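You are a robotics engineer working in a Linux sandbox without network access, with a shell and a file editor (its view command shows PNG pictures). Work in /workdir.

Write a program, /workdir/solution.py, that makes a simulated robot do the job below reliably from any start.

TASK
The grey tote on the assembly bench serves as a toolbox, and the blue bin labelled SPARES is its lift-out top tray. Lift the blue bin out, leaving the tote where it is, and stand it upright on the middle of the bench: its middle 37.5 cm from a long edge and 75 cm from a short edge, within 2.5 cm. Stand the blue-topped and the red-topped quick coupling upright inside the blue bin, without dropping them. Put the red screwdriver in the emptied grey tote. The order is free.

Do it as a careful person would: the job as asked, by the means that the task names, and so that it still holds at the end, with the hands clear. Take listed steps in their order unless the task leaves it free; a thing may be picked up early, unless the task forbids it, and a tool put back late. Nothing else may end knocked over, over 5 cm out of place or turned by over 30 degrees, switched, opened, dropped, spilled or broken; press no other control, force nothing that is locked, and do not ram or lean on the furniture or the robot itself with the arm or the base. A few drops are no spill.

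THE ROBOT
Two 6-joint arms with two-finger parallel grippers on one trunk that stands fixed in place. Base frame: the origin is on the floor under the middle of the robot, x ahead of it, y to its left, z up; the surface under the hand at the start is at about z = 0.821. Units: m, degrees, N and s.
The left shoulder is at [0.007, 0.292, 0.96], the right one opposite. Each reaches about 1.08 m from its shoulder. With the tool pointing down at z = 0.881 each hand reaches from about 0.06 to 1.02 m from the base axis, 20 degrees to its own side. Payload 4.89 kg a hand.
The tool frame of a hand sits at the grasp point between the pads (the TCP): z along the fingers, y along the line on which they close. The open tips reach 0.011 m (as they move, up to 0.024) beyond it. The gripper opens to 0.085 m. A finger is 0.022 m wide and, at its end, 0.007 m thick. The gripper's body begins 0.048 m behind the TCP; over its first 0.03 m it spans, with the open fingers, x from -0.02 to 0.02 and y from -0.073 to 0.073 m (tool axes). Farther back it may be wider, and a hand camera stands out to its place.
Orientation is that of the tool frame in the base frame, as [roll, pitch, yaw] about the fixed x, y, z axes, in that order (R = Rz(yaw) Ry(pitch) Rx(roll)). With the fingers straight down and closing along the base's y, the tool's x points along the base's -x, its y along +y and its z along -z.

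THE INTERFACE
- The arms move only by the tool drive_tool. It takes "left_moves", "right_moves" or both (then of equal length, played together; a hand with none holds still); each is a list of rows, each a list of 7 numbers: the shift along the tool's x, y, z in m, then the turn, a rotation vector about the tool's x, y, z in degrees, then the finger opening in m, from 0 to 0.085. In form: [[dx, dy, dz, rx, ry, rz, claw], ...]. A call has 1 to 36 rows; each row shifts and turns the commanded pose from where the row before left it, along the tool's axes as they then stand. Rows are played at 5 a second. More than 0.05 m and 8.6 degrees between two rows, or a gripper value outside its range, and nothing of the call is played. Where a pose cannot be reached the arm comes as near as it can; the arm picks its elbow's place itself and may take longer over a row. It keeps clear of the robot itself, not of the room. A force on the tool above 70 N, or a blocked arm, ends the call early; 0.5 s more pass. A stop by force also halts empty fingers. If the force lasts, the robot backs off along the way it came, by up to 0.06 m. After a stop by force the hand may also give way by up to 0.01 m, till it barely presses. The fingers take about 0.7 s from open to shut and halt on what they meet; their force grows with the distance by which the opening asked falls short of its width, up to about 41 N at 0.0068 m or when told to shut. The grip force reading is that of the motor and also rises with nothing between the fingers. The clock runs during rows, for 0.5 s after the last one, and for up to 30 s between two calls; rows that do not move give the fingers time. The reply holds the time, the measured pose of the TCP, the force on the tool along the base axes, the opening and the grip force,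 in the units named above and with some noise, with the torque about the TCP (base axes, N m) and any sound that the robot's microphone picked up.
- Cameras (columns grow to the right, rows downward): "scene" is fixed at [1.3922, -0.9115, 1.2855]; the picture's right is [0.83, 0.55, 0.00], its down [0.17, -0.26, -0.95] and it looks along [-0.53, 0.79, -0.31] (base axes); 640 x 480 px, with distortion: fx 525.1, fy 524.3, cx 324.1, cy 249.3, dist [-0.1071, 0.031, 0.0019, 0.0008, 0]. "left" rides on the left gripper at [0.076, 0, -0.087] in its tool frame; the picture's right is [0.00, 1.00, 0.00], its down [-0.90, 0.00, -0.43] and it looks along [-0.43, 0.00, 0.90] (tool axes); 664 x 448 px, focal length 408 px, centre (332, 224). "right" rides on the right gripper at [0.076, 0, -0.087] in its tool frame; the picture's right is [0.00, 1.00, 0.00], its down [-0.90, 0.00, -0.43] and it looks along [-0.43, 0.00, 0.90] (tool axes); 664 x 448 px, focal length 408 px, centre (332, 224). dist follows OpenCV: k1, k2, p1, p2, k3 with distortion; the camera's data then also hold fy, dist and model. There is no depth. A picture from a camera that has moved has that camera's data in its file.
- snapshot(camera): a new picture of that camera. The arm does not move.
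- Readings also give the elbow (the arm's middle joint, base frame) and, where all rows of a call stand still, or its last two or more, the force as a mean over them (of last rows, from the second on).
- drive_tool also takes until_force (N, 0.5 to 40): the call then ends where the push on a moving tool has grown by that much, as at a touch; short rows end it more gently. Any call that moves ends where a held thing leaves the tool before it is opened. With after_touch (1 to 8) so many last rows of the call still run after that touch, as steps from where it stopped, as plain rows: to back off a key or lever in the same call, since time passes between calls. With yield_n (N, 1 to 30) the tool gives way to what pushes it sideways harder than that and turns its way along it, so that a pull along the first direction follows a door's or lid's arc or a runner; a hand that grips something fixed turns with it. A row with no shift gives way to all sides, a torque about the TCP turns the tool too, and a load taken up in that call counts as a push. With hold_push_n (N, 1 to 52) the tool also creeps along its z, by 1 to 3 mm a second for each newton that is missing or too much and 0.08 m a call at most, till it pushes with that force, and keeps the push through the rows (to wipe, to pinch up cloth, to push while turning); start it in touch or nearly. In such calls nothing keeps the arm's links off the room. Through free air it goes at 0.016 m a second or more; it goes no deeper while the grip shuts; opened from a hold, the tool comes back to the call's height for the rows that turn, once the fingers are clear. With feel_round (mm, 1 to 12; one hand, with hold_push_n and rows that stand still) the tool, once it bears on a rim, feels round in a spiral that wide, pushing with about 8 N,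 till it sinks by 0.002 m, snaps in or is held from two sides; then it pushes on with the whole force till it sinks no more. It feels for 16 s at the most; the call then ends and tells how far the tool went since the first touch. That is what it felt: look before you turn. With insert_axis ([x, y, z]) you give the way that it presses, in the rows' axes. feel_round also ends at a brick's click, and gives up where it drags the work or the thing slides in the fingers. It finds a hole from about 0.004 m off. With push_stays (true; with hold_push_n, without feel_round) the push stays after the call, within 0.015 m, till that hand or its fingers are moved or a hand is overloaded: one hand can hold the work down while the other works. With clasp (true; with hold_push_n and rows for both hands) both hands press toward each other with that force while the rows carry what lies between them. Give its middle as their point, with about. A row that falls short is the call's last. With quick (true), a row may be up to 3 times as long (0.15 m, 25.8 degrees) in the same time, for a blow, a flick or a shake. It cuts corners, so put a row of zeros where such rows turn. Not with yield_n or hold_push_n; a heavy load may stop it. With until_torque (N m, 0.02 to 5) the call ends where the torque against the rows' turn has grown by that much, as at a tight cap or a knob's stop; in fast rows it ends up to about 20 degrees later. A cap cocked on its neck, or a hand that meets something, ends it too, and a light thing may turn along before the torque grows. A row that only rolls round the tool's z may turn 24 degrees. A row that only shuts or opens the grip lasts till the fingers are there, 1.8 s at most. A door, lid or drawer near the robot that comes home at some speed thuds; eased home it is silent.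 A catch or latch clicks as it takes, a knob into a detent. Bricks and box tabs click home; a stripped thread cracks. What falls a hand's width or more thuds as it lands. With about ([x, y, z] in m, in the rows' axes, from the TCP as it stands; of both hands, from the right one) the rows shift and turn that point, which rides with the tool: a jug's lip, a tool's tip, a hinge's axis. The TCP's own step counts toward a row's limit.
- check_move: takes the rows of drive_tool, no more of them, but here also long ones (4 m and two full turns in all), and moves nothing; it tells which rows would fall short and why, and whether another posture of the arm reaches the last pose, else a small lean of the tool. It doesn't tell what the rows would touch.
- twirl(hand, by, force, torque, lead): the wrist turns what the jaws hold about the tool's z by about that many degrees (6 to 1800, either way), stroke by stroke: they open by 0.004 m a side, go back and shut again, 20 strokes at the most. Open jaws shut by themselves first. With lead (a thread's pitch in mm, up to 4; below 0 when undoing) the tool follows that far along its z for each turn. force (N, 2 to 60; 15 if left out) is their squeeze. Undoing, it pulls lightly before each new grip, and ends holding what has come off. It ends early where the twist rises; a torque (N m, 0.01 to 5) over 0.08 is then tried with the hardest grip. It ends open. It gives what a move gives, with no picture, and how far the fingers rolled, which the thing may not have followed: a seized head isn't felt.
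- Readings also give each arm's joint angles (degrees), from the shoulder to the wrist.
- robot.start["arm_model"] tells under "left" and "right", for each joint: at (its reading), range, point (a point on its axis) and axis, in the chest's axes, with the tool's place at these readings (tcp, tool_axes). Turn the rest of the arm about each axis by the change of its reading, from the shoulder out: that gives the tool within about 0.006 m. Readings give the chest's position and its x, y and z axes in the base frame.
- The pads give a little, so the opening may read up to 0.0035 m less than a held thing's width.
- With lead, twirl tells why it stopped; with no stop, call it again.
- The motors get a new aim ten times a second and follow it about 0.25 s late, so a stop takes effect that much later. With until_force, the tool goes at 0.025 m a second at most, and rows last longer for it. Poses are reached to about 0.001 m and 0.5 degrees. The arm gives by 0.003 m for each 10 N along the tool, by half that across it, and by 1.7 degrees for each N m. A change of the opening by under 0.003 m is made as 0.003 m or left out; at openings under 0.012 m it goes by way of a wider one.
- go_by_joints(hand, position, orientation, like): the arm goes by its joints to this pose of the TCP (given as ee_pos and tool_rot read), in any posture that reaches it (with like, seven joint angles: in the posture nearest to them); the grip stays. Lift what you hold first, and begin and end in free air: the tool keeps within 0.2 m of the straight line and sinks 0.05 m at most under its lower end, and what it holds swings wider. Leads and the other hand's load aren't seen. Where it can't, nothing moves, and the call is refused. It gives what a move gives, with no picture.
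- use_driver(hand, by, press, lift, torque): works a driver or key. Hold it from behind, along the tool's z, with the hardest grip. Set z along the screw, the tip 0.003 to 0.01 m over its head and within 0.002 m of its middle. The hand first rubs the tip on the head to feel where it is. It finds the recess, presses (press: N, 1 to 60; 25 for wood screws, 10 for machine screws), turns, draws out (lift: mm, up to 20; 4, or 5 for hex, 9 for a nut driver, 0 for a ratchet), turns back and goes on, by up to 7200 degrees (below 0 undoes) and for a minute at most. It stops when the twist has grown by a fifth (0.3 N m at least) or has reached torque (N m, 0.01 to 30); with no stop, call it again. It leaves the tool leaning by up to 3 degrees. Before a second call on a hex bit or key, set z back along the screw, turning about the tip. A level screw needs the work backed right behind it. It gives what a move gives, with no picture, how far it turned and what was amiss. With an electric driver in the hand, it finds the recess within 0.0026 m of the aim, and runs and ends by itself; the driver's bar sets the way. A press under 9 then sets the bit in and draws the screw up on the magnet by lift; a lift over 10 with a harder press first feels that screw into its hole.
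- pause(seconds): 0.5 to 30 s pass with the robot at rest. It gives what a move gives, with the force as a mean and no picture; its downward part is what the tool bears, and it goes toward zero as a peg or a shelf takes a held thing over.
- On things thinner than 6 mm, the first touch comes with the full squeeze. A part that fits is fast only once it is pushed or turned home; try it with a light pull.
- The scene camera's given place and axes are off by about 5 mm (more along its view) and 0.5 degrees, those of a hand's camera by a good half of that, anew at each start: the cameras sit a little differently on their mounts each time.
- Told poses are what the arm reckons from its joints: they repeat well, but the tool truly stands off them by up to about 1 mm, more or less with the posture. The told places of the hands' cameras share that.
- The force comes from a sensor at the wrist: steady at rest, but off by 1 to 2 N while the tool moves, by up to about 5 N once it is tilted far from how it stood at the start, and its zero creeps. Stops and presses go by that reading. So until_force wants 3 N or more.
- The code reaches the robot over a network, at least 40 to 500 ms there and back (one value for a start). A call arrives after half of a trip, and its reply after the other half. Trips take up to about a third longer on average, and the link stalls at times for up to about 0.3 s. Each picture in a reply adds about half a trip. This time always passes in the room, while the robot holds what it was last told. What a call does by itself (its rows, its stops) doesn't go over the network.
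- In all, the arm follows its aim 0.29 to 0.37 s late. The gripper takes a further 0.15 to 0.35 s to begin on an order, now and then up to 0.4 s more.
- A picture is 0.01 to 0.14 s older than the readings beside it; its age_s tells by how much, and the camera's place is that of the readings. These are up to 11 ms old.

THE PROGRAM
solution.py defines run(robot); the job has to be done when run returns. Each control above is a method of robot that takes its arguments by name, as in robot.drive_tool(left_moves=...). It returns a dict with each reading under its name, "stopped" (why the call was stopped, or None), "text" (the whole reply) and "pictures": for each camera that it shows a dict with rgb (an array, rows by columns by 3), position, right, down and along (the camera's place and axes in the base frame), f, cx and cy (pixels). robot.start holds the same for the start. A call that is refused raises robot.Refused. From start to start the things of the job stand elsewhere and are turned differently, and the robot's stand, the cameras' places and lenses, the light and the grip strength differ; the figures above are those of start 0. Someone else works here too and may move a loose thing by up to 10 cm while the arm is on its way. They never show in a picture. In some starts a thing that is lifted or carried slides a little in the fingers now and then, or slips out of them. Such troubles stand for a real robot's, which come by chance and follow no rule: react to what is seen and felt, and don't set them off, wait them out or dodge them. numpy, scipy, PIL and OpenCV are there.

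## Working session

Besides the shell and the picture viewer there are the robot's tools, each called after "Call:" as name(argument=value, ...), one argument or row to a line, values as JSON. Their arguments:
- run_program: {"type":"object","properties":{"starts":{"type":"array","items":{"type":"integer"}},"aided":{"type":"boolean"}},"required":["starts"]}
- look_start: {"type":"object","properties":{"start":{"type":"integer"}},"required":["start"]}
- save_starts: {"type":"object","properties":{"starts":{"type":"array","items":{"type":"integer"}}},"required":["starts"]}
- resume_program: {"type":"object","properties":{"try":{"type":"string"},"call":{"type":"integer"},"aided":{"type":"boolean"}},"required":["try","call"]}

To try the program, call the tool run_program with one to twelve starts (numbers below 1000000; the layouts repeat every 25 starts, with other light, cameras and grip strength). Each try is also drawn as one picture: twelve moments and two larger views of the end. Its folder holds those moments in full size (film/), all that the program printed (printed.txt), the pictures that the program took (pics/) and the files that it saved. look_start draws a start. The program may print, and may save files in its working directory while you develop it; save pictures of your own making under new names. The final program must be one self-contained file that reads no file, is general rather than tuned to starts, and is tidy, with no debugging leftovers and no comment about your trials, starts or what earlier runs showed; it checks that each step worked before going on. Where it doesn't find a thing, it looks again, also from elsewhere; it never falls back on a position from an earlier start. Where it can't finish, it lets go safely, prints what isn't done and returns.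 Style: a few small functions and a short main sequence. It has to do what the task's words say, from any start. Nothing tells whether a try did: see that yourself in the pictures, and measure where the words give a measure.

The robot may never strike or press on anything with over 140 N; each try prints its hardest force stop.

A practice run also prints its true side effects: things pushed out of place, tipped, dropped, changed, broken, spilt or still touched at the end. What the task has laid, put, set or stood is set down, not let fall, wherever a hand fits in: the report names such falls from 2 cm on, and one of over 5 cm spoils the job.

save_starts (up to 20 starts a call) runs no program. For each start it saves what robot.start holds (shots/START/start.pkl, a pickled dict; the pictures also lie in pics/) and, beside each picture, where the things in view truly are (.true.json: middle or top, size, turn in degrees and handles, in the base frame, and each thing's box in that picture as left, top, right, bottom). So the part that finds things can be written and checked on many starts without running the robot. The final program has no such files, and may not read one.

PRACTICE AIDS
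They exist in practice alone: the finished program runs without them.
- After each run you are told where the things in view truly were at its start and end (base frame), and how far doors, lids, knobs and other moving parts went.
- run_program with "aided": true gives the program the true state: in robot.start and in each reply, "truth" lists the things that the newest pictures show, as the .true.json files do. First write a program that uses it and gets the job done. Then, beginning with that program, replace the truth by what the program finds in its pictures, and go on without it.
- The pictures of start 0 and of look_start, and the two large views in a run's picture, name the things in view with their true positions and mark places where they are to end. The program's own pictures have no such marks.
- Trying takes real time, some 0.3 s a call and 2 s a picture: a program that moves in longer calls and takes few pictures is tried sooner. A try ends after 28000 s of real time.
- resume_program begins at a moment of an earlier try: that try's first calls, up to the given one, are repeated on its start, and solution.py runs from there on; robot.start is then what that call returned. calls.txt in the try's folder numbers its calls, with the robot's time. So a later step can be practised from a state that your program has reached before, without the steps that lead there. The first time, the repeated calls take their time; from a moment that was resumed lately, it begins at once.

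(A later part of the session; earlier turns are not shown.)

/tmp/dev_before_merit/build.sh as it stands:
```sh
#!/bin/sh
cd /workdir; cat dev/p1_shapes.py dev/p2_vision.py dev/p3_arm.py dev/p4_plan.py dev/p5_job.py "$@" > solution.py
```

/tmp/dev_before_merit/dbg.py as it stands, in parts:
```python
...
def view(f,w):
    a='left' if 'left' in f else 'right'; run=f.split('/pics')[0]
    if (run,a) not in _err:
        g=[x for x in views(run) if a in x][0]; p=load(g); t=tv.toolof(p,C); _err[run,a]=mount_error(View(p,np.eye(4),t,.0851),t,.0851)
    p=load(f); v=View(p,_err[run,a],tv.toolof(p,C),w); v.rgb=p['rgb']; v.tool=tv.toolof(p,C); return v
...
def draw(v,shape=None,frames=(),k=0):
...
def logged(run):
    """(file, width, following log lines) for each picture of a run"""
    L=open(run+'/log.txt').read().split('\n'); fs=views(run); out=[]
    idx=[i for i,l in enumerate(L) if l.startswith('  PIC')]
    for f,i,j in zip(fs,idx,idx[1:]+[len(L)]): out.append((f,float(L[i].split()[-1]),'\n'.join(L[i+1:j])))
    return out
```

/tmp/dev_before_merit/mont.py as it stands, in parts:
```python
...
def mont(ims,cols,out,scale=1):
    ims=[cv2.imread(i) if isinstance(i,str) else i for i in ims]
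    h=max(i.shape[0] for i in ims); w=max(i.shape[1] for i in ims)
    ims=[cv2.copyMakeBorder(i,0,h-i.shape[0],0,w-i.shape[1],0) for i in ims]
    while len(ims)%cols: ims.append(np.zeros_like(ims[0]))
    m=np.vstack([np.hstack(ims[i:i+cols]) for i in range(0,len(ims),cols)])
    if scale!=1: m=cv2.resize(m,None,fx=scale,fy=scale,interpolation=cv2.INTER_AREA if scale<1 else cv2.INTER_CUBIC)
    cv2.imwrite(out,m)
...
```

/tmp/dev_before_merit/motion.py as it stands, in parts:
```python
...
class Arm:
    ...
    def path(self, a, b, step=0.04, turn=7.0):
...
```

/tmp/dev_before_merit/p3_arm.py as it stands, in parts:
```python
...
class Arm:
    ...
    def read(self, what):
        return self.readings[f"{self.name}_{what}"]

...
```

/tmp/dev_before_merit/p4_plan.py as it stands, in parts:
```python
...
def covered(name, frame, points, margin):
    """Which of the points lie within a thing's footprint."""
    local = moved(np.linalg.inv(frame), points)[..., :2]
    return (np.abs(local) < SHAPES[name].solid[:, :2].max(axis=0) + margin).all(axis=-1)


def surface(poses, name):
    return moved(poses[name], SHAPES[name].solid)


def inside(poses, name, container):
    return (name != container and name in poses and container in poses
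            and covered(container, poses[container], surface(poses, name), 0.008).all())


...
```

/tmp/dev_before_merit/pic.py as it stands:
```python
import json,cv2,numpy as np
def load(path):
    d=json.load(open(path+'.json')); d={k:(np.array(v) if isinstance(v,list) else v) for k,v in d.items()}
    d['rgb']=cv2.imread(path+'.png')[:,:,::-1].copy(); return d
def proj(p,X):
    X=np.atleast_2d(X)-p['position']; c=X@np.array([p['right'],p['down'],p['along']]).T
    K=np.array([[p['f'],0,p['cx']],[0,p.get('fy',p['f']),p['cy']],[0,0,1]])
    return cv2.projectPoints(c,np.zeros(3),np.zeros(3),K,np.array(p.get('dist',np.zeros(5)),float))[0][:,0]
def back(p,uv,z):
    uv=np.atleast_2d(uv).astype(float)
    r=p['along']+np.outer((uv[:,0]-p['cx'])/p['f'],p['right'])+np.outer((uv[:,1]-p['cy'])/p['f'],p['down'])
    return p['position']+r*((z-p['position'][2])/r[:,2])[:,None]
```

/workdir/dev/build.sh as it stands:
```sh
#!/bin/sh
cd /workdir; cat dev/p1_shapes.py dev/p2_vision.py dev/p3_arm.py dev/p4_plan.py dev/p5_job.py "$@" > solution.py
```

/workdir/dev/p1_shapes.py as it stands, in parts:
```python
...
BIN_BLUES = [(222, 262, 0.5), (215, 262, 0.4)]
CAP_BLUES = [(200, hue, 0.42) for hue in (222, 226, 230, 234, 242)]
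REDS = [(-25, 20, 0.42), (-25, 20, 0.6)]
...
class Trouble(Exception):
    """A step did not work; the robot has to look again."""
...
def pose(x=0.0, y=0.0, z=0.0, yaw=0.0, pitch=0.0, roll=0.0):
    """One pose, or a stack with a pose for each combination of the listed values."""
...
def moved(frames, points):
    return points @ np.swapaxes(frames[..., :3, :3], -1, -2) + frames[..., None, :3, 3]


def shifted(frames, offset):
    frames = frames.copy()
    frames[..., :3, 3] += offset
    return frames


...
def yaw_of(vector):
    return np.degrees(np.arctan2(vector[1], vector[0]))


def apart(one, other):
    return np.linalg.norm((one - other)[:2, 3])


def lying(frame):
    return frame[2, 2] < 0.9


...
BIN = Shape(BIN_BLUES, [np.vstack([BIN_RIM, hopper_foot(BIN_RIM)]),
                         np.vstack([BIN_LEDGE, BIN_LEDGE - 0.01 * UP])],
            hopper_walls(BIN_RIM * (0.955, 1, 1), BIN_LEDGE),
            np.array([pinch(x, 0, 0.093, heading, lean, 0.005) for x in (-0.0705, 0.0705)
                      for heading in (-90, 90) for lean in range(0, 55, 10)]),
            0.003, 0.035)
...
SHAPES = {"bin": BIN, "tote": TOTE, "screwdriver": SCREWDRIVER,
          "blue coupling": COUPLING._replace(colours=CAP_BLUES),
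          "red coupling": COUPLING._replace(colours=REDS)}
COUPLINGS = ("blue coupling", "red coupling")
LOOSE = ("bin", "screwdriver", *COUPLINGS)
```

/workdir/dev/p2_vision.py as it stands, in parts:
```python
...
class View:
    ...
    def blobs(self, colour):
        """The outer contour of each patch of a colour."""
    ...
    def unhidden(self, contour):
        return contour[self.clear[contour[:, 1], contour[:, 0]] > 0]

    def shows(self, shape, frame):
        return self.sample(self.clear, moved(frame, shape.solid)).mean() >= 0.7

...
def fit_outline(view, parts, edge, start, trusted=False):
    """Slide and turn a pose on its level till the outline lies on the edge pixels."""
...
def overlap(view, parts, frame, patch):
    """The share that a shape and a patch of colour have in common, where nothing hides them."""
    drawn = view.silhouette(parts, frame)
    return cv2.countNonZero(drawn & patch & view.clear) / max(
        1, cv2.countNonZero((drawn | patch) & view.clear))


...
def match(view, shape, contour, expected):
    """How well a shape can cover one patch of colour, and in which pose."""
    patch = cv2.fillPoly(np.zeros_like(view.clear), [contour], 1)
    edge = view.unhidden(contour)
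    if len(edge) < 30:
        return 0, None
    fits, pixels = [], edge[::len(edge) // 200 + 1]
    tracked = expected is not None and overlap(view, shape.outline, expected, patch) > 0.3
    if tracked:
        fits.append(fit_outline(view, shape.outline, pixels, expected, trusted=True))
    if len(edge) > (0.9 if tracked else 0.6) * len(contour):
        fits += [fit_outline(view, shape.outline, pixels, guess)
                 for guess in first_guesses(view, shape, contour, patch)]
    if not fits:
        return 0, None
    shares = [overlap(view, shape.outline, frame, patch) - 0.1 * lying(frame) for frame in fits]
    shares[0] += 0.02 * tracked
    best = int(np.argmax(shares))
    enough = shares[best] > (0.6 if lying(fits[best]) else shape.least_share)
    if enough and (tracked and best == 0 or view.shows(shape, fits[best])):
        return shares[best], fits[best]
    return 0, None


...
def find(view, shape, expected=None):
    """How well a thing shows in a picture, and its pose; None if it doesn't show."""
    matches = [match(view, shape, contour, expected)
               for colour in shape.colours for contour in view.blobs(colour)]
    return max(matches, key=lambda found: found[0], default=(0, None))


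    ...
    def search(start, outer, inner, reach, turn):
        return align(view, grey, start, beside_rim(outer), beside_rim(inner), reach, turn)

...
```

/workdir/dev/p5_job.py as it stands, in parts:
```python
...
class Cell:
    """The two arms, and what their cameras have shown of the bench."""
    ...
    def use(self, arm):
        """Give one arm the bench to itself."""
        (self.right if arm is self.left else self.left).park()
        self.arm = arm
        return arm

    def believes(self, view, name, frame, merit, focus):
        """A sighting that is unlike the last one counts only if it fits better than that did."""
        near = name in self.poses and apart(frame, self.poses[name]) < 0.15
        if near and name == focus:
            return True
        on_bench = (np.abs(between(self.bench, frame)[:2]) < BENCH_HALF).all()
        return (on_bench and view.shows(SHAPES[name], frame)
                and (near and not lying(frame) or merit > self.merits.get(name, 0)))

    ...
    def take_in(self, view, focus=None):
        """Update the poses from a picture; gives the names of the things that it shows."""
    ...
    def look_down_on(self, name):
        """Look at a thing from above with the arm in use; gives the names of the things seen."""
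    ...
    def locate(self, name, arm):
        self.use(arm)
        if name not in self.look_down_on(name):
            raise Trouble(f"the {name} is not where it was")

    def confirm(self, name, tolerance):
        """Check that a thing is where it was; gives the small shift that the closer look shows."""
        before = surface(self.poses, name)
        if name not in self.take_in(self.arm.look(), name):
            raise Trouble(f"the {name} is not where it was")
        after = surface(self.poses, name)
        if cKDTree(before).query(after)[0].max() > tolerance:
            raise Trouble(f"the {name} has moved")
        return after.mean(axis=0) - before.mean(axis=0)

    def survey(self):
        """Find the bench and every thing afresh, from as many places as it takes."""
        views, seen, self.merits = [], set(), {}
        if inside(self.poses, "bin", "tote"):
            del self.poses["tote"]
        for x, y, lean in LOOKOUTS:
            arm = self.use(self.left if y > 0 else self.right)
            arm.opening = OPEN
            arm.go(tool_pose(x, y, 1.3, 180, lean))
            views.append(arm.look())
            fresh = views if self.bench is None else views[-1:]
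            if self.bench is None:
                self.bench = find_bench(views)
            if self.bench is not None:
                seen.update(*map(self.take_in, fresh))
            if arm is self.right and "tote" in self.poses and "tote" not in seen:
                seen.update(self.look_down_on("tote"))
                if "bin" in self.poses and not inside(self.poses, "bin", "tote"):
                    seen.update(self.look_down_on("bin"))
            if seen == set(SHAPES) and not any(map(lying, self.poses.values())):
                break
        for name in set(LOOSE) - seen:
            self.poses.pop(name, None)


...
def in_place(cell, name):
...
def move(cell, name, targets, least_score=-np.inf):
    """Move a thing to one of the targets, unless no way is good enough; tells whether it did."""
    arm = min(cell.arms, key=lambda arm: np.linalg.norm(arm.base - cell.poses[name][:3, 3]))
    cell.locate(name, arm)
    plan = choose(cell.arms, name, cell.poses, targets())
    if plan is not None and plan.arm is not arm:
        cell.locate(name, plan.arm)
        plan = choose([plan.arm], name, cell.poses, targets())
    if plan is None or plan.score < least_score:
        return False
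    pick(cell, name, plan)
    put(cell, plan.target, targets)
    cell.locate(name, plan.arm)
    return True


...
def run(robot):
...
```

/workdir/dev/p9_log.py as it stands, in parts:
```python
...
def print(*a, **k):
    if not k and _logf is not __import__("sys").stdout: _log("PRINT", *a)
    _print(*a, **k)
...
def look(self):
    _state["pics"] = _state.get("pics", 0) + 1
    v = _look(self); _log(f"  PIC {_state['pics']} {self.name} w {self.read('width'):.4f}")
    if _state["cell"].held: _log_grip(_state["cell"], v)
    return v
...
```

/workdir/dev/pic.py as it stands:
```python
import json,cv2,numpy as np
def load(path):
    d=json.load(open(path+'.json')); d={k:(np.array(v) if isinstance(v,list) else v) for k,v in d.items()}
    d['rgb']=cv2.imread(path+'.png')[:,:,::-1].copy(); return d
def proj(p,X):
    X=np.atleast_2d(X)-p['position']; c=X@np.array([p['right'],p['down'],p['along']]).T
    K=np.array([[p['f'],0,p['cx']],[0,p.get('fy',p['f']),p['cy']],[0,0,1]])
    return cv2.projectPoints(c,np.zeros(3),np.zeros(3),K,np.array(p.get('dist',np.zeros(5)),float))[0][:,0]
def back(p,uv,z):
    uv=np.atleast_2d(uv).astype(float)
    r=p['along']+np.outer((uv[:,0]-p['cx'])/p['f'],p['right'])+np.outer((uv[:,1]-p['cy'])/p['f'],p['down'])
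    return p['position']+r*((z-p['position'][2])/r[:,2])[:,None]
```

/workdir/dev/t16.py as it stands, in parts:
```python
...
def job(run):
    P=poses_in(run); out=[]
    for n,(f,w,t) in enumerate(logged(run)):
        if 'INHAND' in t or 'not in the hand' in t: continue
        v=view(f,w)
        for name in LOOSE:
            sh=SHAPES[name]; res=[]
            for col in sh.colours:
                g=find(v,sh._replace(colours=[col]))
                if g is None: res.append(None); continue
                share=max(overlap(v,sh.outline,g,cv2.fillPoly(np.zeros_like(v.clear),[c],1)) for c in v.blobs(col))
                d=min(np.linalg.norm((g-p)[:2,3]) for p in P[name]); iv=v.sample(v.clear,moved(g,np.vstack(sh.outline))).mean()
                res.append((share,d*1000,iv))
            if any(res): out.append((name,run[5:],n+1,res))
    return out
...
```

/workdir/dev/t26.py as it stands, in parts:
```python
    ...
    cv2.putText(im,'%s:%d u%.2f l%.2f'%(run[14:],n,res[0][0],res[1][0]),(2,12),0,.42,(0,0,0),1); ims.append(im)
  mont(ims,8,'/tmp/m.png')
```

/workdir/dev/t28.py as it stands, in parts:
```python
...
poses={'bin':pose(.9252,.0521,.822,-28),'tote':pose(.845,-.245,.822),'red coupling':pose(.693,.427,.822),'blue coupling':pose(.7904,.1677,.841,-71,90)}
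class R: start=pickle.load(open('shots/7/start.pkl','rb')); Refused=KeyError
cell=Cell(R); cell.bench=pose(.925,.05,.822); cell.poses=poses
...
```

```bash
cd /workdir; grep -c FAULT solution.py; awk '/FAULT blue/{p=1} p' runs/017_start6/log.txt | grep -E "PIC|LOOK|CHOOSE|PRINT|FAULT" | paste -sd' ' | sed 's/  PIC/\nPIC/g; s/CHOOSE/\n   CHOOSE/g; s/screwdriver \[[^;P]*//g; s/bin \[[^;]*;//g' | cut -c1-200 | head -64; echo; awk '/FAULT bin/{p=1} p' runs/017_start2/log.txt | grep -E "LOOK|CHOOSE bin|PRINT" | cut -c1-200 | head -10
```

```text
0
FAULT blue coupling top PRINT Trouble: slipped. 
PIC 52 left w 0.0853   LOOK(None) 1.4s blue coupling [800.8 325.1 841. ] -124 m0.72 LYING; red coupling [925.3 259.8 822. ] 0 m0.97 
PIC 53 right w 0.0853   LOOK(None) 1.6s PIC 54 right w 0.0853   LOOK(tote) 0.6s ; tote [ 875.3 -281.2  825. ] -0 m0.00 
PIC 55 right w 0.0853   LOOK(bin) 1.9s  blue coupling [737. 248. 841.] 40 m0.80 LYING; red coupling [928.2 261.  822. ] 0 m0.84 
PIC 56 right w 0.0853   LOOK(None) 2.6s  blue coupling [797.9 233.5 841. ] 114 m0.80 LYING; red coupling [929.2 259.5 822. ] 0 m0.97; PIC 57 left w 0.0853   LOOK(None) 1.7s  red coupling [926.6 260.9 
PIC 58 left w 0.0853   LOOK(None) 1.7s red coupling [924.2 260.7 822. ] 0 m0.94 
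PIC 59 right w 0.0853   LOOK(None) 1.9s PIC 60 left w 0.0853   LOOK(None) 2.1s  red coupling [926. 259. 822.] 0 m0.96 
PIC 61 left w 0.0853   LOOK(blue coupling) 1.5s  blue coupling [739.5 244.2 841. ] 44 m0.75 LYING; red coupling [927.2 257.8 822. ] 0 m0.99 
   CHOOSE blue coupling 2.9s left score 10.4 hand [768.2 272.  848.1] rpy[ 180.   45. -136.] roll 47 -> [956.2  91.9 825. ] rpy[ 0.   0.  22.6] roll -148 
PIC 62 left w 0.0853   LOOK(blue coupling) 1.9s blue coupling [812.3 314.7 841. ] -136 m0.71 LYING; red coupling [928.1 257.2 822. ] 0 m0.97 
   CHOOSE blue coupling 1.1s left score 30.1 hand [767.7 271.5 848.1] rpy[ 180.    45.  -135.9] roll 47 -> [685.1   0.7 822. ] rpy[   0.     0.  -134.9] roll 47 
PIC 63 left w 0.0705   LOOK(blue coupling) 1.2s blue coupling [739.1 240.5 841. ] 48 m0.83 LYING; red coupling [919.4 256.3 822. ] 0 m0.90 PRINT Trouble: the blue coupling has moved. 
PIC 64 left w 0.0853   LOOK(None) 1.4s blue coupling [745.  239.7 841. ] 57 m0.70 LYING; red coupling [923.9 259.3 822. ] 0 m0.93 
PIC 65 right w 0.0853   LOOK(None) 1.6s PIC 66 right w 0.0853   LOOK(tote) 0.6s ; tote [ 875.6 -281.2  825. ] -0 m0.00 
PIC 67 right w 0.0853   LOOK(bin) 1.9s  blue coupling [737.2 248.1 841. ] 40 m0.78 LYING; red coupling [928.3 260.8 822. ] 0 m0.83 
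PIC 68 right w 0.0853   LOOK(None) 2.7s  blue coupling [797.9 234.3 841. ] 114 m0.81 LYING; red coupling [929.2 259.9 822. ] 0 m0.98; PIC 69 left w 0.0853   LOOK(None) 2.6s  red coupling [926.8 261.1 
PIC 70 left w 0.0853   LOOK(None) 1.7s red coupling [924.  261.2 822. ] 0 m0.96 
PIC 71 right w 0.0853   LOOK(None) 3.2s PIC 72 left w 0.0853   LOOK(None) 2.0s  red coupling [927.1 258.5 822. ] -0 m0.94 
PIC 73 left w 0.0853   LOOK(blue coupling) 2.0s  blue coupling [739.9 244.4 841. ] 44 m0.74 LYING; red coupling [927.4 258.1 822. ] -0 m0.98 
   CHOOSE blue coupling 2.9s left score 10.4 hand [768.5 272.3 848.1] rpy[ 180.    45.  -135.7] roll 47 -> [956.5  92.9 825. ] rpy[ 0.  0. 23.] roll -147 
PIC 74 left w 0.0853   LOOK(blue coupling) 1.8s blue coupling [812.1 315.1 841. ] -136 m0.71 LYING; red coupling [927.9 257.7 822. ] -0 m0.97 
   CHOOSE blue coupling 1.1s left score 30.1 hand [767.6 271.8 848.1] rpy[ 180.    45.  -135.7] roll 47 -> [685.1   0.7 822. ] rpy[   0.     0.  -134.9] roll 47 
PIC 75 left w 0.0705   LOOK(blue coupling) 1.3s blue coupling [738.4 241.7 841. ] 47 m0.84 LYING; red coupling [919.8 256.4 822. ] -1 m0.92 PRINT Trouble: the blue coupling has moved. 
PIC 76 left w 0.0853   LOOK(None) 1.4s blue coupling [800.9 325.3 841. ] -123 m0.72 LYING; red coupling [922.4 259.4 822. ] -1 m0.94 
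PIC 77 right w 0.0853   LOOK(None) 2.1s PIC 78 right w 0.0853   LOOK(tote) 0.6s ; tote [ 874.3 -280.8  825. ] -1 m0.00 
PIC 79 right w 0.0853   LOOK(bin) 2.1s  blue coupling [736.7 248.7 841. ] 39 m0.79 LYING; red coupling [927.9 260.9 822. ] -1 m0.83 
PIC 80 right w 0.0853   LOOK(None) 2.5s  blue coupling [755.5 326.7 841. ] -65 m0.81 LYING; red coupling [929.1 259.7 822. ] -1 m0.97; PIC 81 left w 0.0853   LOOK(None) 1.7s  red coupling [926.6 261.1
PIC 82 left w 0.0853   LOOK(None) 1.6s red coupling [924. 261. 822.] -1 m0.95 
PIC 83 right w 0.0853   LOOK(None) 1.5s blue coupling [925.9  13.5 825. ] 0 m0.81; PIC 84 left w 0.0853   LOOK(red coupling) 1.6s red coupling [929.6 261.1 822. ] -1 m0.98 
   CHOOSE red coupling 11.3s left score 34.6 hand [928.7 262.6 886.8] rpy[180.  -10.  -60.5] roll 119 -> [884.8  65.5 825. ] rpy[  0.    0.  -37.8] roll 156 
PIC 85 left w 0.0705   LOOK(red coupling) 1.5s red coupling [928.9 259.1 822. ] -1 m1.00 
PIC 86 left w 0.0705   LOOK(red coupling) 1.2s red coupling [929. 259. 822.] -1 m1.00 FAULT red coupling top PRINT Trouble: slipped. 
PIC 87 left w 0.0847   LOOK(None) 1.2s blue coupling [801.4 324.7 841. ] -124 m0.71 LYING 
PIC 88 right w 0.0853   LOOK(None) 2.0s PIC 89 right w 0.0853   LOOK(tote) 0.7s ; tote [ 875.3 -281.2  825. ] -1 m0.00 
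PIC 90 right w 0.0853   LOOK(bin) 1.3s  blue coupling [815.7 313.2 841. ] -140 m0.80 LYING 
PIC 91 right w 0.0853   LOOK(None) 2.0s  blue coupling [798.5 234.5 841. ] 115 m0.82 LYING; PIC 92 left w 0.0847   LOOK(None) 1.9s  tote [ 875.6 -281.2  825. ] -0 m0.00 
PIC 99 right w 0.0853   LOOK(bin) 1.2s  blue coupling [736.9 248.4 841. ] 39 m0.80 LYING 
PIC 100 right w 0.0853   LOOK(None) 1.8s  blue coupling [797.5 233.4 841. ] 114 m0.81 LYING; PIC 101 left w 0.0847   LOOK(None) 1.5s  PIC 104 left w 0.0847   LOOK(None) 1.3s  tote [ 874.6 -280.8  825.
PIC 108 right w 0.0853   LOOK(bin) 1.8s  blue coupling [816.3 312.4 841. ] -141 m0.78 LYING 
PIC 109 right w 0.0853   LOOK(None) 1.8s  blue coupling [756.3 326.9 841. ] -66 m0.80 LYING; PIC 110 left w 0.0847   LOOK(None) 1.8s  tote [ 874.6 -281.1  825. ] -1 m0.00 
PIC 117 right w 0.0853   LOOK(bin) 1.5s  blue coupling [815.7 313.4 841. ] -140 m0.78 LYING 
PIC 118 right w 0.0853   LOOK(None) 2.2s  blue coupling [798.3 233.8 841. ] 115 m0.81 LYING; PIC 119 left w 0.0847   LOOK(None) 1.4s bin [923.6  96.1 822. ] -28 m0.97 
PIC 120 left w 0.0847   LOOK(None) 1.5s  
PIC 121 right w 0.0853   LOOK(None) 1.8s PIC 122 left w 0.0847   LOOK(None) 1.6s bin [924.2  96.  822. ] -28 m0.95 PRINT Not in place: blue coupling, red coupling

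PRINT Trouble: slipped.
  LOOK(None) 1.0s blue coupling [677.  339.1 822. ] 2 m0.88; red coupling [715.  441.4 822. ] 0 m0.98; screwdriver [680.1 192.5 822. ] -82 m0.90
  LOOK(None) 1.4s bin [ 925. -237.  825.] 0 m0.87
  LOOK(tote) 0.7s bin [ 898.6 -237.1  825. ] -0 m0.99; tote [ 922.5 -242.   825. ] -0 m0.00
  LOOK(bin) 0.3s bin [ 897.4 -237.3  825. ] -0 m1.01
CHOOSE bin 0.1s None
  LOOK(bin) 0.5s bin [ 897.6 -236.9  825. ] -0 m1.01
CHOOSE bin 0.1s None
PRINT Trouble: there is no way to move the bin.
  LOOK(None) 1.1s blue coupling [676.9 339.1 822. ] 2 m0.91; red coupling [715.  441.3 822. ] 0 m0.97; screwdriver [679.9 192.5 822. ] -82 m0.89
```

```bash
cd /workdir; cat > dev/ed.py <<'EOF'
def edit(p,*pairs):
    s=open(p).read()
    for a,b in pairs:
        assert s.count(a)==1,(p,a,s.count(a))
        s=s.replace(a,b)
    open(p,'w').write(s)
EOF
python3 - <<'EOF'
import sys; sys.path.insert(0,'dev')
from ed import edit
edit('dev/p1_shapes.py',('(222, 226, 230, 234, 242)','(222, 226, 230, 234)'))
edit('dev/p5_job.py',
('''        before = surface(self.poses, name)
        if name not in self.take_in(self.arm.look(), name):
            raise Trouble(f"the {name} is not where it was")
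        after = surface(self.poses, name)
''','''        outline = np.vstack(SHAPES[name].outline)
        before = moved(self.poses[name], outline)
        if name not in self.take_in(self.arm.look(), name):
            raise Trouble(f"the {name} is not where it was")
        after = moved(self.poses[name], outline)
'''),
('''        for name in set(LOOSE) - seen:
            self.poses.pop(name, None)
''','''        for name in LOOSE:
            if name in self.poses and name not in seen:
                self.use(self.nearest(name))
                if name not in self.look_down_on(name):
                    del self.poses[name]
'''),
('''    def believes(''','''    def nearest(self, name):
        return min(self.arms, key=lambda arm: np.linalg.norm(arm.base - self.poses[name][:3, 3]))

    def believes('''),
('''    arm = min(cell.arms, key=lambda arm: np.linalg.norm(arm.base - cell.poses[name][:3, 3]))
    cell.locate(name, arm)
''','''    arm = cell.nearest(name)
    cell.locate(name, arm)
'''))
EOF
dev/build.sh dev/p9_log.py
cat > dev/t29.py <<'EOF'
from dbg import *
from multiprocessing import Pool
# sightings (without any expectation) that are far from every place where the thing was looked at closely
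def job(run):
    P={}
    for l in open(run+'/log.txt'):
        m=re.search(r'LOOK\((\w+ ?\w*)\)',l)
        if m and m[1]!='None':
            g=re.search(m[1]+r' \[([^\]]*)\] (-?\d+)',l.split(')',1)[1])
            if g: P.setdefault(m[1],[]).append(pose(*np.array(g[1].split(),float)/1000,float(g[2])))
    out=[]; n_ok=0
    for n,(f,w,t) in enumerate(logged(run)):
        if 'INHAND' in t: continue
        v=view(f,w)
        for name in LOOSE:
            merit,g=find(v,SHAPES[name])
            if g is None or not v.shows(SHAPES[name],g) or not (.55<g[0,3]<1.35 and abs(g[1,3])<.85): continue
            d=min(apart(g,p) for p in P[name]); flip=name=='bin' and abs(yaw_of(g[:,0]))>90
            if d>.02 or flip: out.append((run[5:],n+1,name,round(merit,2),round(d*1000),'lying' if lying(g) else '','FLIP' if flip else '',f,w))
            else: n_ok+=1
    return out,n_ok
if __name__=='__main__':
    with Pool() as p: R=p.map(job,sys.argv[2:])
    print('good',sum(r[1] for r in R))
    R=sum((r[0] for r in R),[]); pickle.dump(R,open('/tmp/false.pkl','wb'))
    for r in R: print(*r[:7])
EOF
timeout 570 python3 dev/t29.py --offline runs/014_start*
```

```text
good 443
014_start31 26 bin 0.97 16  FLIP
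014_start32 26 bin 0.97 19  FLIP
014_start32 35 red coupling 0.8 326  
014_start33 5 bin 0.98 14  FLIP
014_start35 5 red coupling 0.77 281 lying 
014_start35 25 bin 0.96 18  FLIP
014_start37 27 bin 0.94 13  FLIP
014_start37 34 red coupling 0.64 78 lying 
014_start38 3 blue coupling 0.63 270 lying 
014_start39 43 red coupling 0.63 46 lying 
014_start52 15 screwdriver 0.66 81  
014_start52 26 bin 0.97 18  FLIP
014_start52 35 red coupling 0.66 296 lying 
```

```bash
cd /workdir; cat > dev/t30.py <<'EOF'
from dbg import *
ims=[]
for run,n,name,merit,d,ly,fl,f,w in pickle.load(open('/tmp/false.pkl','rb')):
    v=view(f,w); m,g=find(v,SHAPES[name]); im=draw(v,SHAPES[name],[g])
    cv2.putText(im,f'{run} {n} {name} {merit} {ly}{fl}',(5,25),0,.8,(0,0,255),2); ims.append(im)
mont(ims[:12],4,'/tmp/m.png',.58)
EOF
python3 dev/t30.py --offline
```

```text
(no output)
```

View /tmp/m.png

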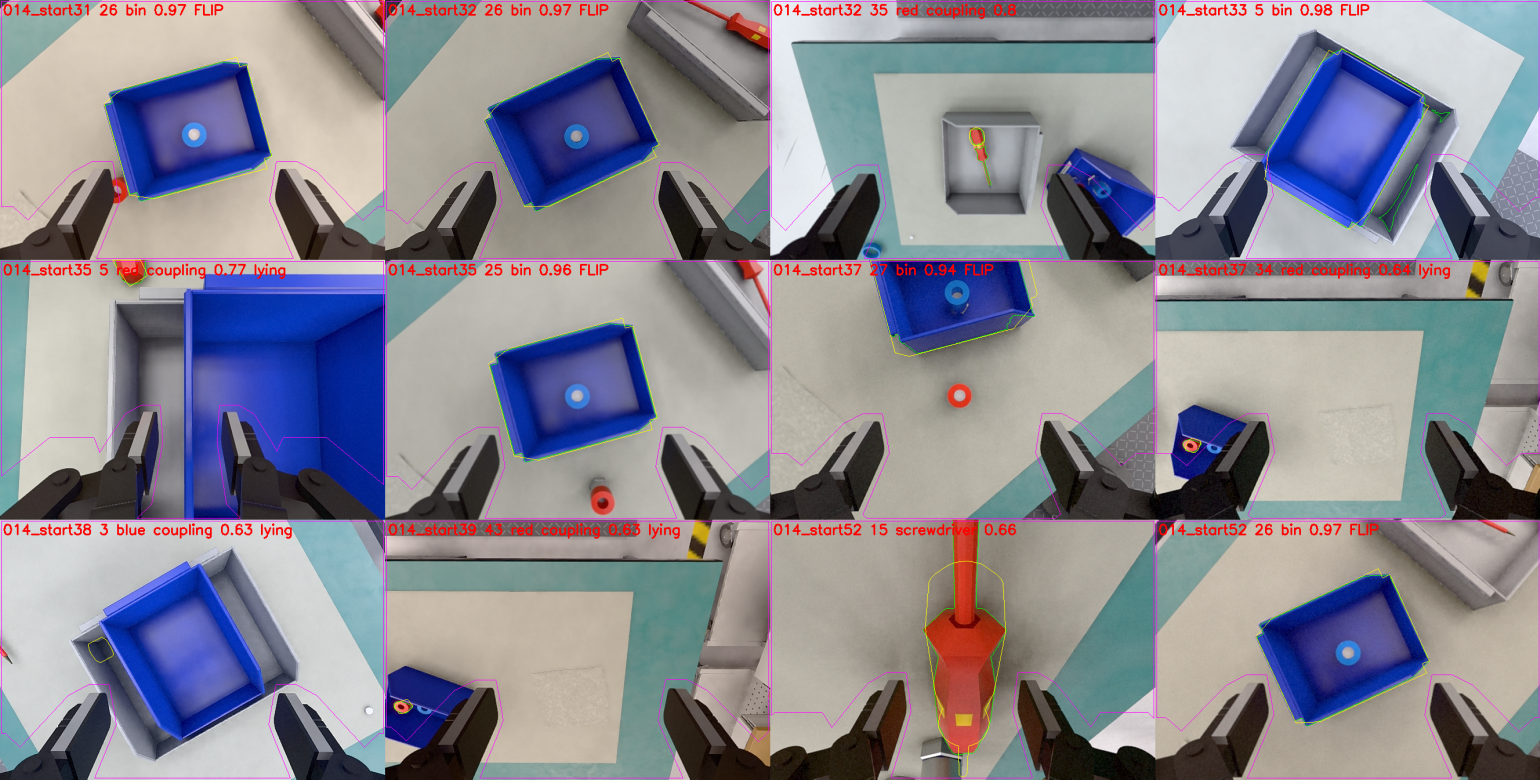

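```bash
cd /workdir; cat > dev/t31.py <<'EOF'
from dbg import *
from multiprocessing import Pool
def job(run):
    out=[]; first=True
    for n,(f,w,t) in enumerate(logged(run)):
        m=re.search(r' bin \[([^\]]*)\] (-?\d+)',t)
        if run.endswith(tuple(map(str,range(10)))) and n<2:
            m=re.search(r'LOOK\(tote\) \S+ bin \[([^\]]*)\] (-?\d+)',open(run+'/log.txt').read())
        if not m or 'INHAND' in t: continue
        e=pose(*np.array(m[1].split(),float)/1000,float(m[2])); v=view(f,w); true=flip=0; ratio=0
        for col in BIN.colours:
            for c in v.blobs(col):
                patch=cv2.fillPoly(np.zeros_like(v.clear),[c],1); edge=v.unhidden(c)
                if overlap(v,BIN.outline,e,patch)<.3: continue
                px=edge[::len(edge)//200+1]
                true=max(true,overlap(v,BIN.outline,fit_outline(v,BIN.outline,px,e,n>1),patch))
                if len(edge)>(.9 if n>1 else .6)*len(c):
                    g=fit_outline(v,BIN.outline,px,e@pose(yaw=180))
                    if v.shows(BIN,g): flip=max(flip,overlap(v,BIN.outline,g,patch))
        if flip: out.append((true-flip,run[5:],n+1,true))
    return out
if __name__=='__main__':
    with Pool() as p: R=sum(p.map(job,sys.argv[2:]),[])
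    for title,rs in (('first lookouts',[r for r in R if r[2]<3]),('later',[r for r in R if r[2]>2])):
        print(title,len(rs))
        for r in sorted(rs)[:7]: print('  %.3f %s %d true %.3f'%r)
EOF
timeout 570 python3 dev/t31.py --offline runs/013_start* runs/014_start* runs/015_start*
```

```text
first lookouts 28
  0.054 014_start33 2 true 0.972
  0.060 014_start38 2 true 0.947
  0.066 015_start999988 2 true 0.953
  0.069 015_start900012 2 true 0.972
  0.070 015_start100008 2 true 0.976
  0.071 015_start20005 2 true 0.964
  0.072 014_start37 2 true 0.972
later 161
  -0.005 014_start52 26 true 0.967
  -0.003 015_start31256 26 true 0.967
  -0.003 015_start500010 25 true 0.967
  -0.003 015_start900012 26 true 0.967
  -0.003 014_start31 26 true 0.968
  -0.003 015_start250009 32 true 0.971
  -0.002 014_start35 25 true 0.961
```

```bash
cd /workdir; sed -i 's/shares\[0\] += 0.02 \* tracked/shares[0] += 0.03 * tracked/' dev/p2_vision.py; dev/build.sh dev/p9_log.py
cat > dev/mc.py <<'EOF'
import sys,pickle,time
src=''.join(open(f'dev/{p}.py').read() for p in ('p1_shapes','p2_vision','p3_arm','p4_plan','p5_job'))
exec(src)
from multiprocessing import Pool
class R: start=pickle.load(open('shots/7/start.pkl','rb')); Refused=KeyError
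def clear_of(poses,name,margin):
    return all(cKDTree(surface(poses,o)[:,:2]).query(surface(poses,name)[:,:2])[0].min()>margin and not inside(poses,name,o) for o in poses if o!=name)
def layout(rng):
    bx,by=rng.choice([.925,.925,.975]),rng.choice([0,.05,.1]); poses={}
    poses['tote']=pose(min(.96,bx+rng.uniform(-.11,.02)),by-rng.uniform(.295,.38),.822); poses['bin']=poses['tote']@pose(y=.004,z=.003)
    for name in ('screwdriver',*COUPLINGS):
        while 1:
            if name=='screwdriver': p=pose(bx+rng.uniform(-.34,-.17),by+rng.uniform(-.22,.25),.822,rng.uniform(-180,180))
            else: p=pose(bx+rng.uniform(-.28,.16),by+rng.uniform(-.05,.43),.822)
            poses[name]=p
            ok=np.hypot(p[0,3],p[1,3])<1.1 and surface(poses,name)[:,0].min()>bx-.375
            if ok and clear_of(poses,name,.025) and not covered('bin',pose(bx,by,.822),surface(poses,name),.01).any(): break
    return pose(bx,by,.822),poses
def trial(seed):
    rng=np.random.default_rng(seed); cell=Cell(R); cell.bench,cell.poses=layout(rng); start={k:np.r_[v[:2,3],yaw_of(v[:,0])].round(3).tolist() for k,v in cell.poses.items()}
    cell.locate=lambda name,arm:None; log=[]; mover=[rng.choice(COUPLINGS)] if rng.random()<.5 else []
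    def fake_pick(cell,name,plan):
        if name in mover:
            mover.clear(); old=cell.poses[name]
            for _ in range(100):
                a=rng.uniform(0,7); cell.poses[name]=shifted(old,rng.uniform(.05,.1)*np.array([np.cos(a),np.sin(a),0]))
                if clear_of(cell.poses,name,.015) and np.hypot(*cell.poses[name][:2,3])<1.12: break
            else: cell.poses[name]=old
            log.append(('moved',name,cell.poses[name][:2,3].round(3).tolist())); raise Trouble('moved')
        log.append((name,plan.arm.name[0],round(plan.score*1e3,1)))
    def fake_put(cell,target,targets): cell.poses[log[-1][0]]=target
    g=globals(); g['pick'],g['put']=fake_pick,fake_put
    def attempt(step,*a):
        for k in range(2):
            try: return step(cell,*a)
            except Trouble as t:
                if str(t)!='moved': log.append(str(t)); return
    for _ in range(2):
        attempt(lift_bin_out)
        if in_place(cell,'bin'):
            attempt(stow_screwdriver)
            for n in COUPLINGS: attempt(load_coupling,n)
        ok=all(in_place(cell,n) for n in LOOSE)
        if ok: break
    return seed,ok,cell.bench[:2,3].tolist(),start,log
if __name__=='__main__':
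    with Pool() as p:
        for r in p.imap_unordered(trial,range(int(sys.argv[1]),int(sys.argv[2]))): print(repr(r),flush=True)
EOF
OMP_NUM_THREADS=1 OPENBLAS_NUM_THREADS=1 timeout 570 python3 dev/mc.py 0 120 > /tmp/mc0.txt; wc -l /tmp/mc0.txt; grep -c ", True," /tmp/mc0.txt; grep ", False," /tmp/mc0.txt | sed 's/np.float64//g; s/np.str_//g' | cut -c1-600
```

```text
65 /tmp/mc0.txt
65
```

```bash
cd /workdir; (OMP_NUM_THREADS=1 OPENBLAS_NUM_THREADS=1 python3 dev/mc.py 120 330 > /tmp/mc1.txt 2>&1); cat > dev/mcsum.py <<'EOF'
import sys,numpy as np
R=[eval(l) for f in sys.argv[1:] for l in open(f) if l.startswith('(')]
print(len(R),'ok',sum(r[1] for r in R),'moves',np.bincount([sum(isinstance(e,tuple) and e[0]!='moved' for e in r[4]) for r in R]))
for r in R:
    low=min([e[2] for e in r[4] if isinstance(e,tuple) and e[0]!='moved'] or [0])
    if not r[1] or low<12 or any(isinstance(e,str) for e in r[4]): print(str(r).replace('np.float64','').replace('np.str_','').replace(' coupling','').replace('screwdriver','sd'))
EOF
python3 dev/mcsum.py /tmp/mc0.txt /tmp/mc1.txt
```

```text
Still running in the background as job /tmp/bash_jobs.1000/0335c62115a4 (pid 4933).
```

```bash
cd /workdir; wc -l /tmp/mc1.txt; cat /tmp/bash_jobs.1000/0335c62115a4/rc 2>/dev/null; pgrep -fc dev/mc.py
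```

```text
210 /tmp/mc1.txt
0
0
```

```bash
cat /tmp/bash_jobs.1000/0335c62115a4/stdout | cut -c1-620
```

```text
275 ok 262 moves [  9   1   0   1 204  53   6   1]
(8, True, [0.975, 0.0], {'tote': [0.96, -0.322, 0.0], 'bin': [0.96, -0.318, 0.0], 'sd': [0.769, 0.189, -39.209], 'blue': [0.801, 0.073, 0.0], 'red': [1.053, 0.153, 0.0]}, [('bin', 'r', (31.8)), ('sd', 'l', (35.9)), 'the sd is not in its place', ('moved', 'blue', [0.763, 0.0]), ('blue', 'l', (19.7)), ('red', 'l', (25.0)), ('red', 'r', (25.5)), ('sd', 'l', (35.9)), ('sd', 'r', (34.2))])
(140, True, [0.925, 0.1], {'tote': [0.896, -0.255, 0.0], 'bin': [0.896, -0.251, 0.0], 'sd': [0.665, -0.017, -119.459], 'blue': [1.076, 0.098, 0.0], 'red': [0.826, 0.319, 0.0]}, [('moved', 'blue', [1.107, 0.148]), ('blue', 'l', (9.2)), ('bin', 'r', (31.6)), ('sd', 'r', (35.4)), ('blue', 'l', (34.4)), ('red', 'l', (33.3))])
(142, False, [0.925, 0.0], {'tote': [0.829, -0.35, 0.0], 'bin': [0.829, -0.346, 0.0], 'sd': [0.748, 0.142, 146.971], 'blue': [0.745, 0.072, 0.0], 'red': [0.889, 0.338, 0.0]}, ['there is no way to move the sd', 'there is no way to move the sd'])
(146, True, [0.975, 0.1], {'tote': [0.914, -0.231, 0.0], 'bin': [0.914, -0.227, 0.0], 'sd': [0.693, 0.305, -122.825], 'blue': [0.732, 0.085, 0.0], 'red': [0.741, 0.271, 0.0]}, [('bin', 'r', (28.7)), ('sd', 'l', (35.6)), 'the sd is not in its place', ('blue', 'l', (32.2)), ('red', 'l', (25.7)), ('sd', 'l', (35.9)), ('sd', 'r', (34.7))])
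(164, False, [0.925, 0.0], {'tote': [0.861, -0.326, 0.0], 'bin': [0.861, -0.322, 0.0], 'sd': [0.676, -0.205, -143.164], 'blue': [0.676, 0.023, 0.0], 'red': [1.025, -0.05, 0.0]}, ['there is no way to move the sd', 'there is no way to move the sd'])
(173, False, [0.975, 0.0], {'tote': [0.931, -0.319, 0.0], 'bin': [0.931, -0.315, 0.0], 'sd': [0.719, -0.061, 48.16], 'blue': [1.085, 0.003, 0.0], 'red': [0.889, 0.265, 0.0]}, ['there is no way to move the blue', 'there is no way to move the blue'])
(183, False, [0.975, 0.1], {'tote': [0.96, -0.254, 0.0], 'bin': [0.96, -0.25, 0.0], 'sd': [0.649, 0.243, 88.55], 'blue': [1.073, 0.224, 0.0], 'red': [0.85, 0.311, 0.0]}, [('bin', 'r', (28.7)), ('sd', 'r', (34.2)), 'there is no way to move the blue', ('red', 'l', (32.2)), 'there is no way to move the blue'])
(208, True, [0.975, 0.1], {'tote': [0.954, -0.213, 0.0], 'bin': [0.954, -0.209, 0.0], 'sd': [0.728, 0.315, 104.404], 'blue': [0.814, 0.121, 0.0], 'red': [0.959, 0.487, 0.0]}, [('bin', 'r', (28.7)), ('sd', 'l', (35.8)), 'the sd is not in its place', ('blue', 'l', (32.2)), ('moved', 'red', [1.003, 0.446]), ('red', 'l', (25.7)), ('sd', 'l', (35.8)), ('sd', 'r', (33.6))])
(214, False, [0.925, 0.0], {'tote': [0.87, -0.299, 0.0], 'bin': [0.87, -0.295, 0.0], 'sd': [0.739, 0.0, 117.575], 'blue': [1.069, -0.04, 0.0], 'red': [0.845, 0.283, 0.0]}, ['there is no way to move the blue', 'there is no way to move the blue'])
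(217, False, [0.975, 0.1], {'tote': [0.959, -0.257, 0.0], 'bin': [0.959, -0.253, 0.0], 'sd': [0.747, 0.041, 146.146], 'blue': [0.991, 0.394, 0.0], 'red': [1.094, 0.052, 0.0]}, ['there is no way to move the red', 'there is no way to move the red'])
(237, False, [0.975, 0.05], {'tote': [0.876, -0.263, 0.0], 'bin': [0.876, -0.259, 0.0], 'sd': [0.769, 0.218, -149.802], 'blue': [0.715, 0.113, 0.0], 'red': [0.84, 0.004, 0.0]}, [('moved', 'red', [0.79, -0.03]), ('bin', 'r', (30.5)), ('sd', 'l', (36.0)), 'the sd is not in its place', ('blue', 'l', (26.4)), ('red', 'r', (24.2)), ('sd', 'l', (35.9)), 'the sd is not in its place'])
(245, False, [0.975, 0.05], {'tote': [0.926, -0.255, 0.0], 'bin': [0.926, -0.251, 0.0], 'sd': [0.667, -0.106, -63.331], 'blue': [0.961, 0.275, 0.0], 'red': [1.095, 0.021, 0.0]}, ['there is no way to move the red', 'there is no way to move the red'])
(246, False, [0.975, 0.0], {'tote': [0.906, -0.362, 0.0], 'bin': [0.906, -0.358, 0.0], 'sd': [0.757, 0.141, -103.233], 'blue': [1.087, -0.018, 0.0], 'red': [0.854, -0.033, 0.0]}, ['there is no way to move the blue', 'there is no way to move the blue'])
(248, False, [0.925, 0.05], {'tote': [0.91, -0.249, 0.0], 'bin': [0.91, -0.245, 0.0], 'sd': [0.716, 0.189, -60.43], 'blue': [1.024, 0.278, 0.0], 'red': [0.749, 0.25, 0.0]}, ['there is no way to move the sd', 'there is no way to move the sd'])
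(264, False, [0.925, 0.05], {'tote': [0.877, -0.274, 0.0], 'bin': [0.877, -0.27, 0.0], 'sd': [0.686, 0.257, 142.669], 'blue': [0.821, 0.016, 0.0], 'red': [1.072, 0.022, 0.0]}, [('blue', 'l', (35.7)), 'there is no way to move the red', 'there is no way to move the red'])
(268, True, [0.975, 0.1], {'tote': [0.933, -0.273, 0.0], 'bin': [0.933, -0.269, 0.0], 'sd': [0.735, 0.292, 77.105], 'blue': [0.797, 0.222, 0.0], 'red': [0.922, 0.359, 0.0]}, [('bin', 'r', (28.7)), ('sd', 'l', (12.2)), 'the sd is not in its place', ('blue', 'l', (32.2)), ('moved', 'red', [0.862, 0.317]), ('red', 'l', (25.8)), ('sd', 'l', (35.9)), ('sd', 'r', (34.9))])
(284, True, [0.925, 0.05], {'tote': [0.817, -0.296, 0.0], 'bin': [0.817, -0.292, 0.0], 'sd': [0.742, -0.002, 33.02], 'blue': [0.934, 0.26, 0.0], 'red': [1.062, 0.15, 0.0]}, [('bin', 'r', (32.6)), ('sd', 'r', (35.6)), ('blue', 'l', (33.6)), ('red', 'l', (1.8)), ('red', 'l', (32.2))])
(287, False, [0.975, 0.1], {'tote': [0.958, -0.196, 0.0], 'bin': [0.958, -0.192, 0.0], 'sd': [0.756, 0.252, 160.355], 'blue': [0.879, 0.345, 0.0], 'red': [0.699, 0.163, 0.0]}, [('bin', 'r', (28.7)), ('sd', 'l', (35.9)), 'the sd is not in its place', ('blue', 'l', (32.2)), ('red', 'l', (25.7)), ('sd', 'l', (36.0)), 'the sd is not in its place'])
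(306, True, [0.975, 0.0], {'tote': [0.904, -0.308, 0.0], 'bin': [0.904, -0.304, 0.0], 'sd': [0.781, 0.236, 125.617], 'blue': [0.7, 0.222, 0.0], 'red': [0.795, 0.403, 0.0]}, [('bin', 'r', (31.8)), ('sd', 'l', (35.9)), 'the sd is not in its place', ('blue', 'l', (19.7)), ('moved', 'red', [0.743, 0.447]), ('red', 'l', (20.6)), ('sd', 'l', (35.9)), ('sd', 'r', (32.1))])
(309, False, [0.925, 0.0], {'tote': [0.823, -0.379, 0.0], 'bin': [0.823, -0.375, 0.0], 'sd': [0.69, -0.104, 46.003], 'blue': [1.081, 0.049, 0.0], 'red': [0.778, 0.299, 0.0]}, ['there is no way to move the blue', 'there is no way to move the blue'])
```

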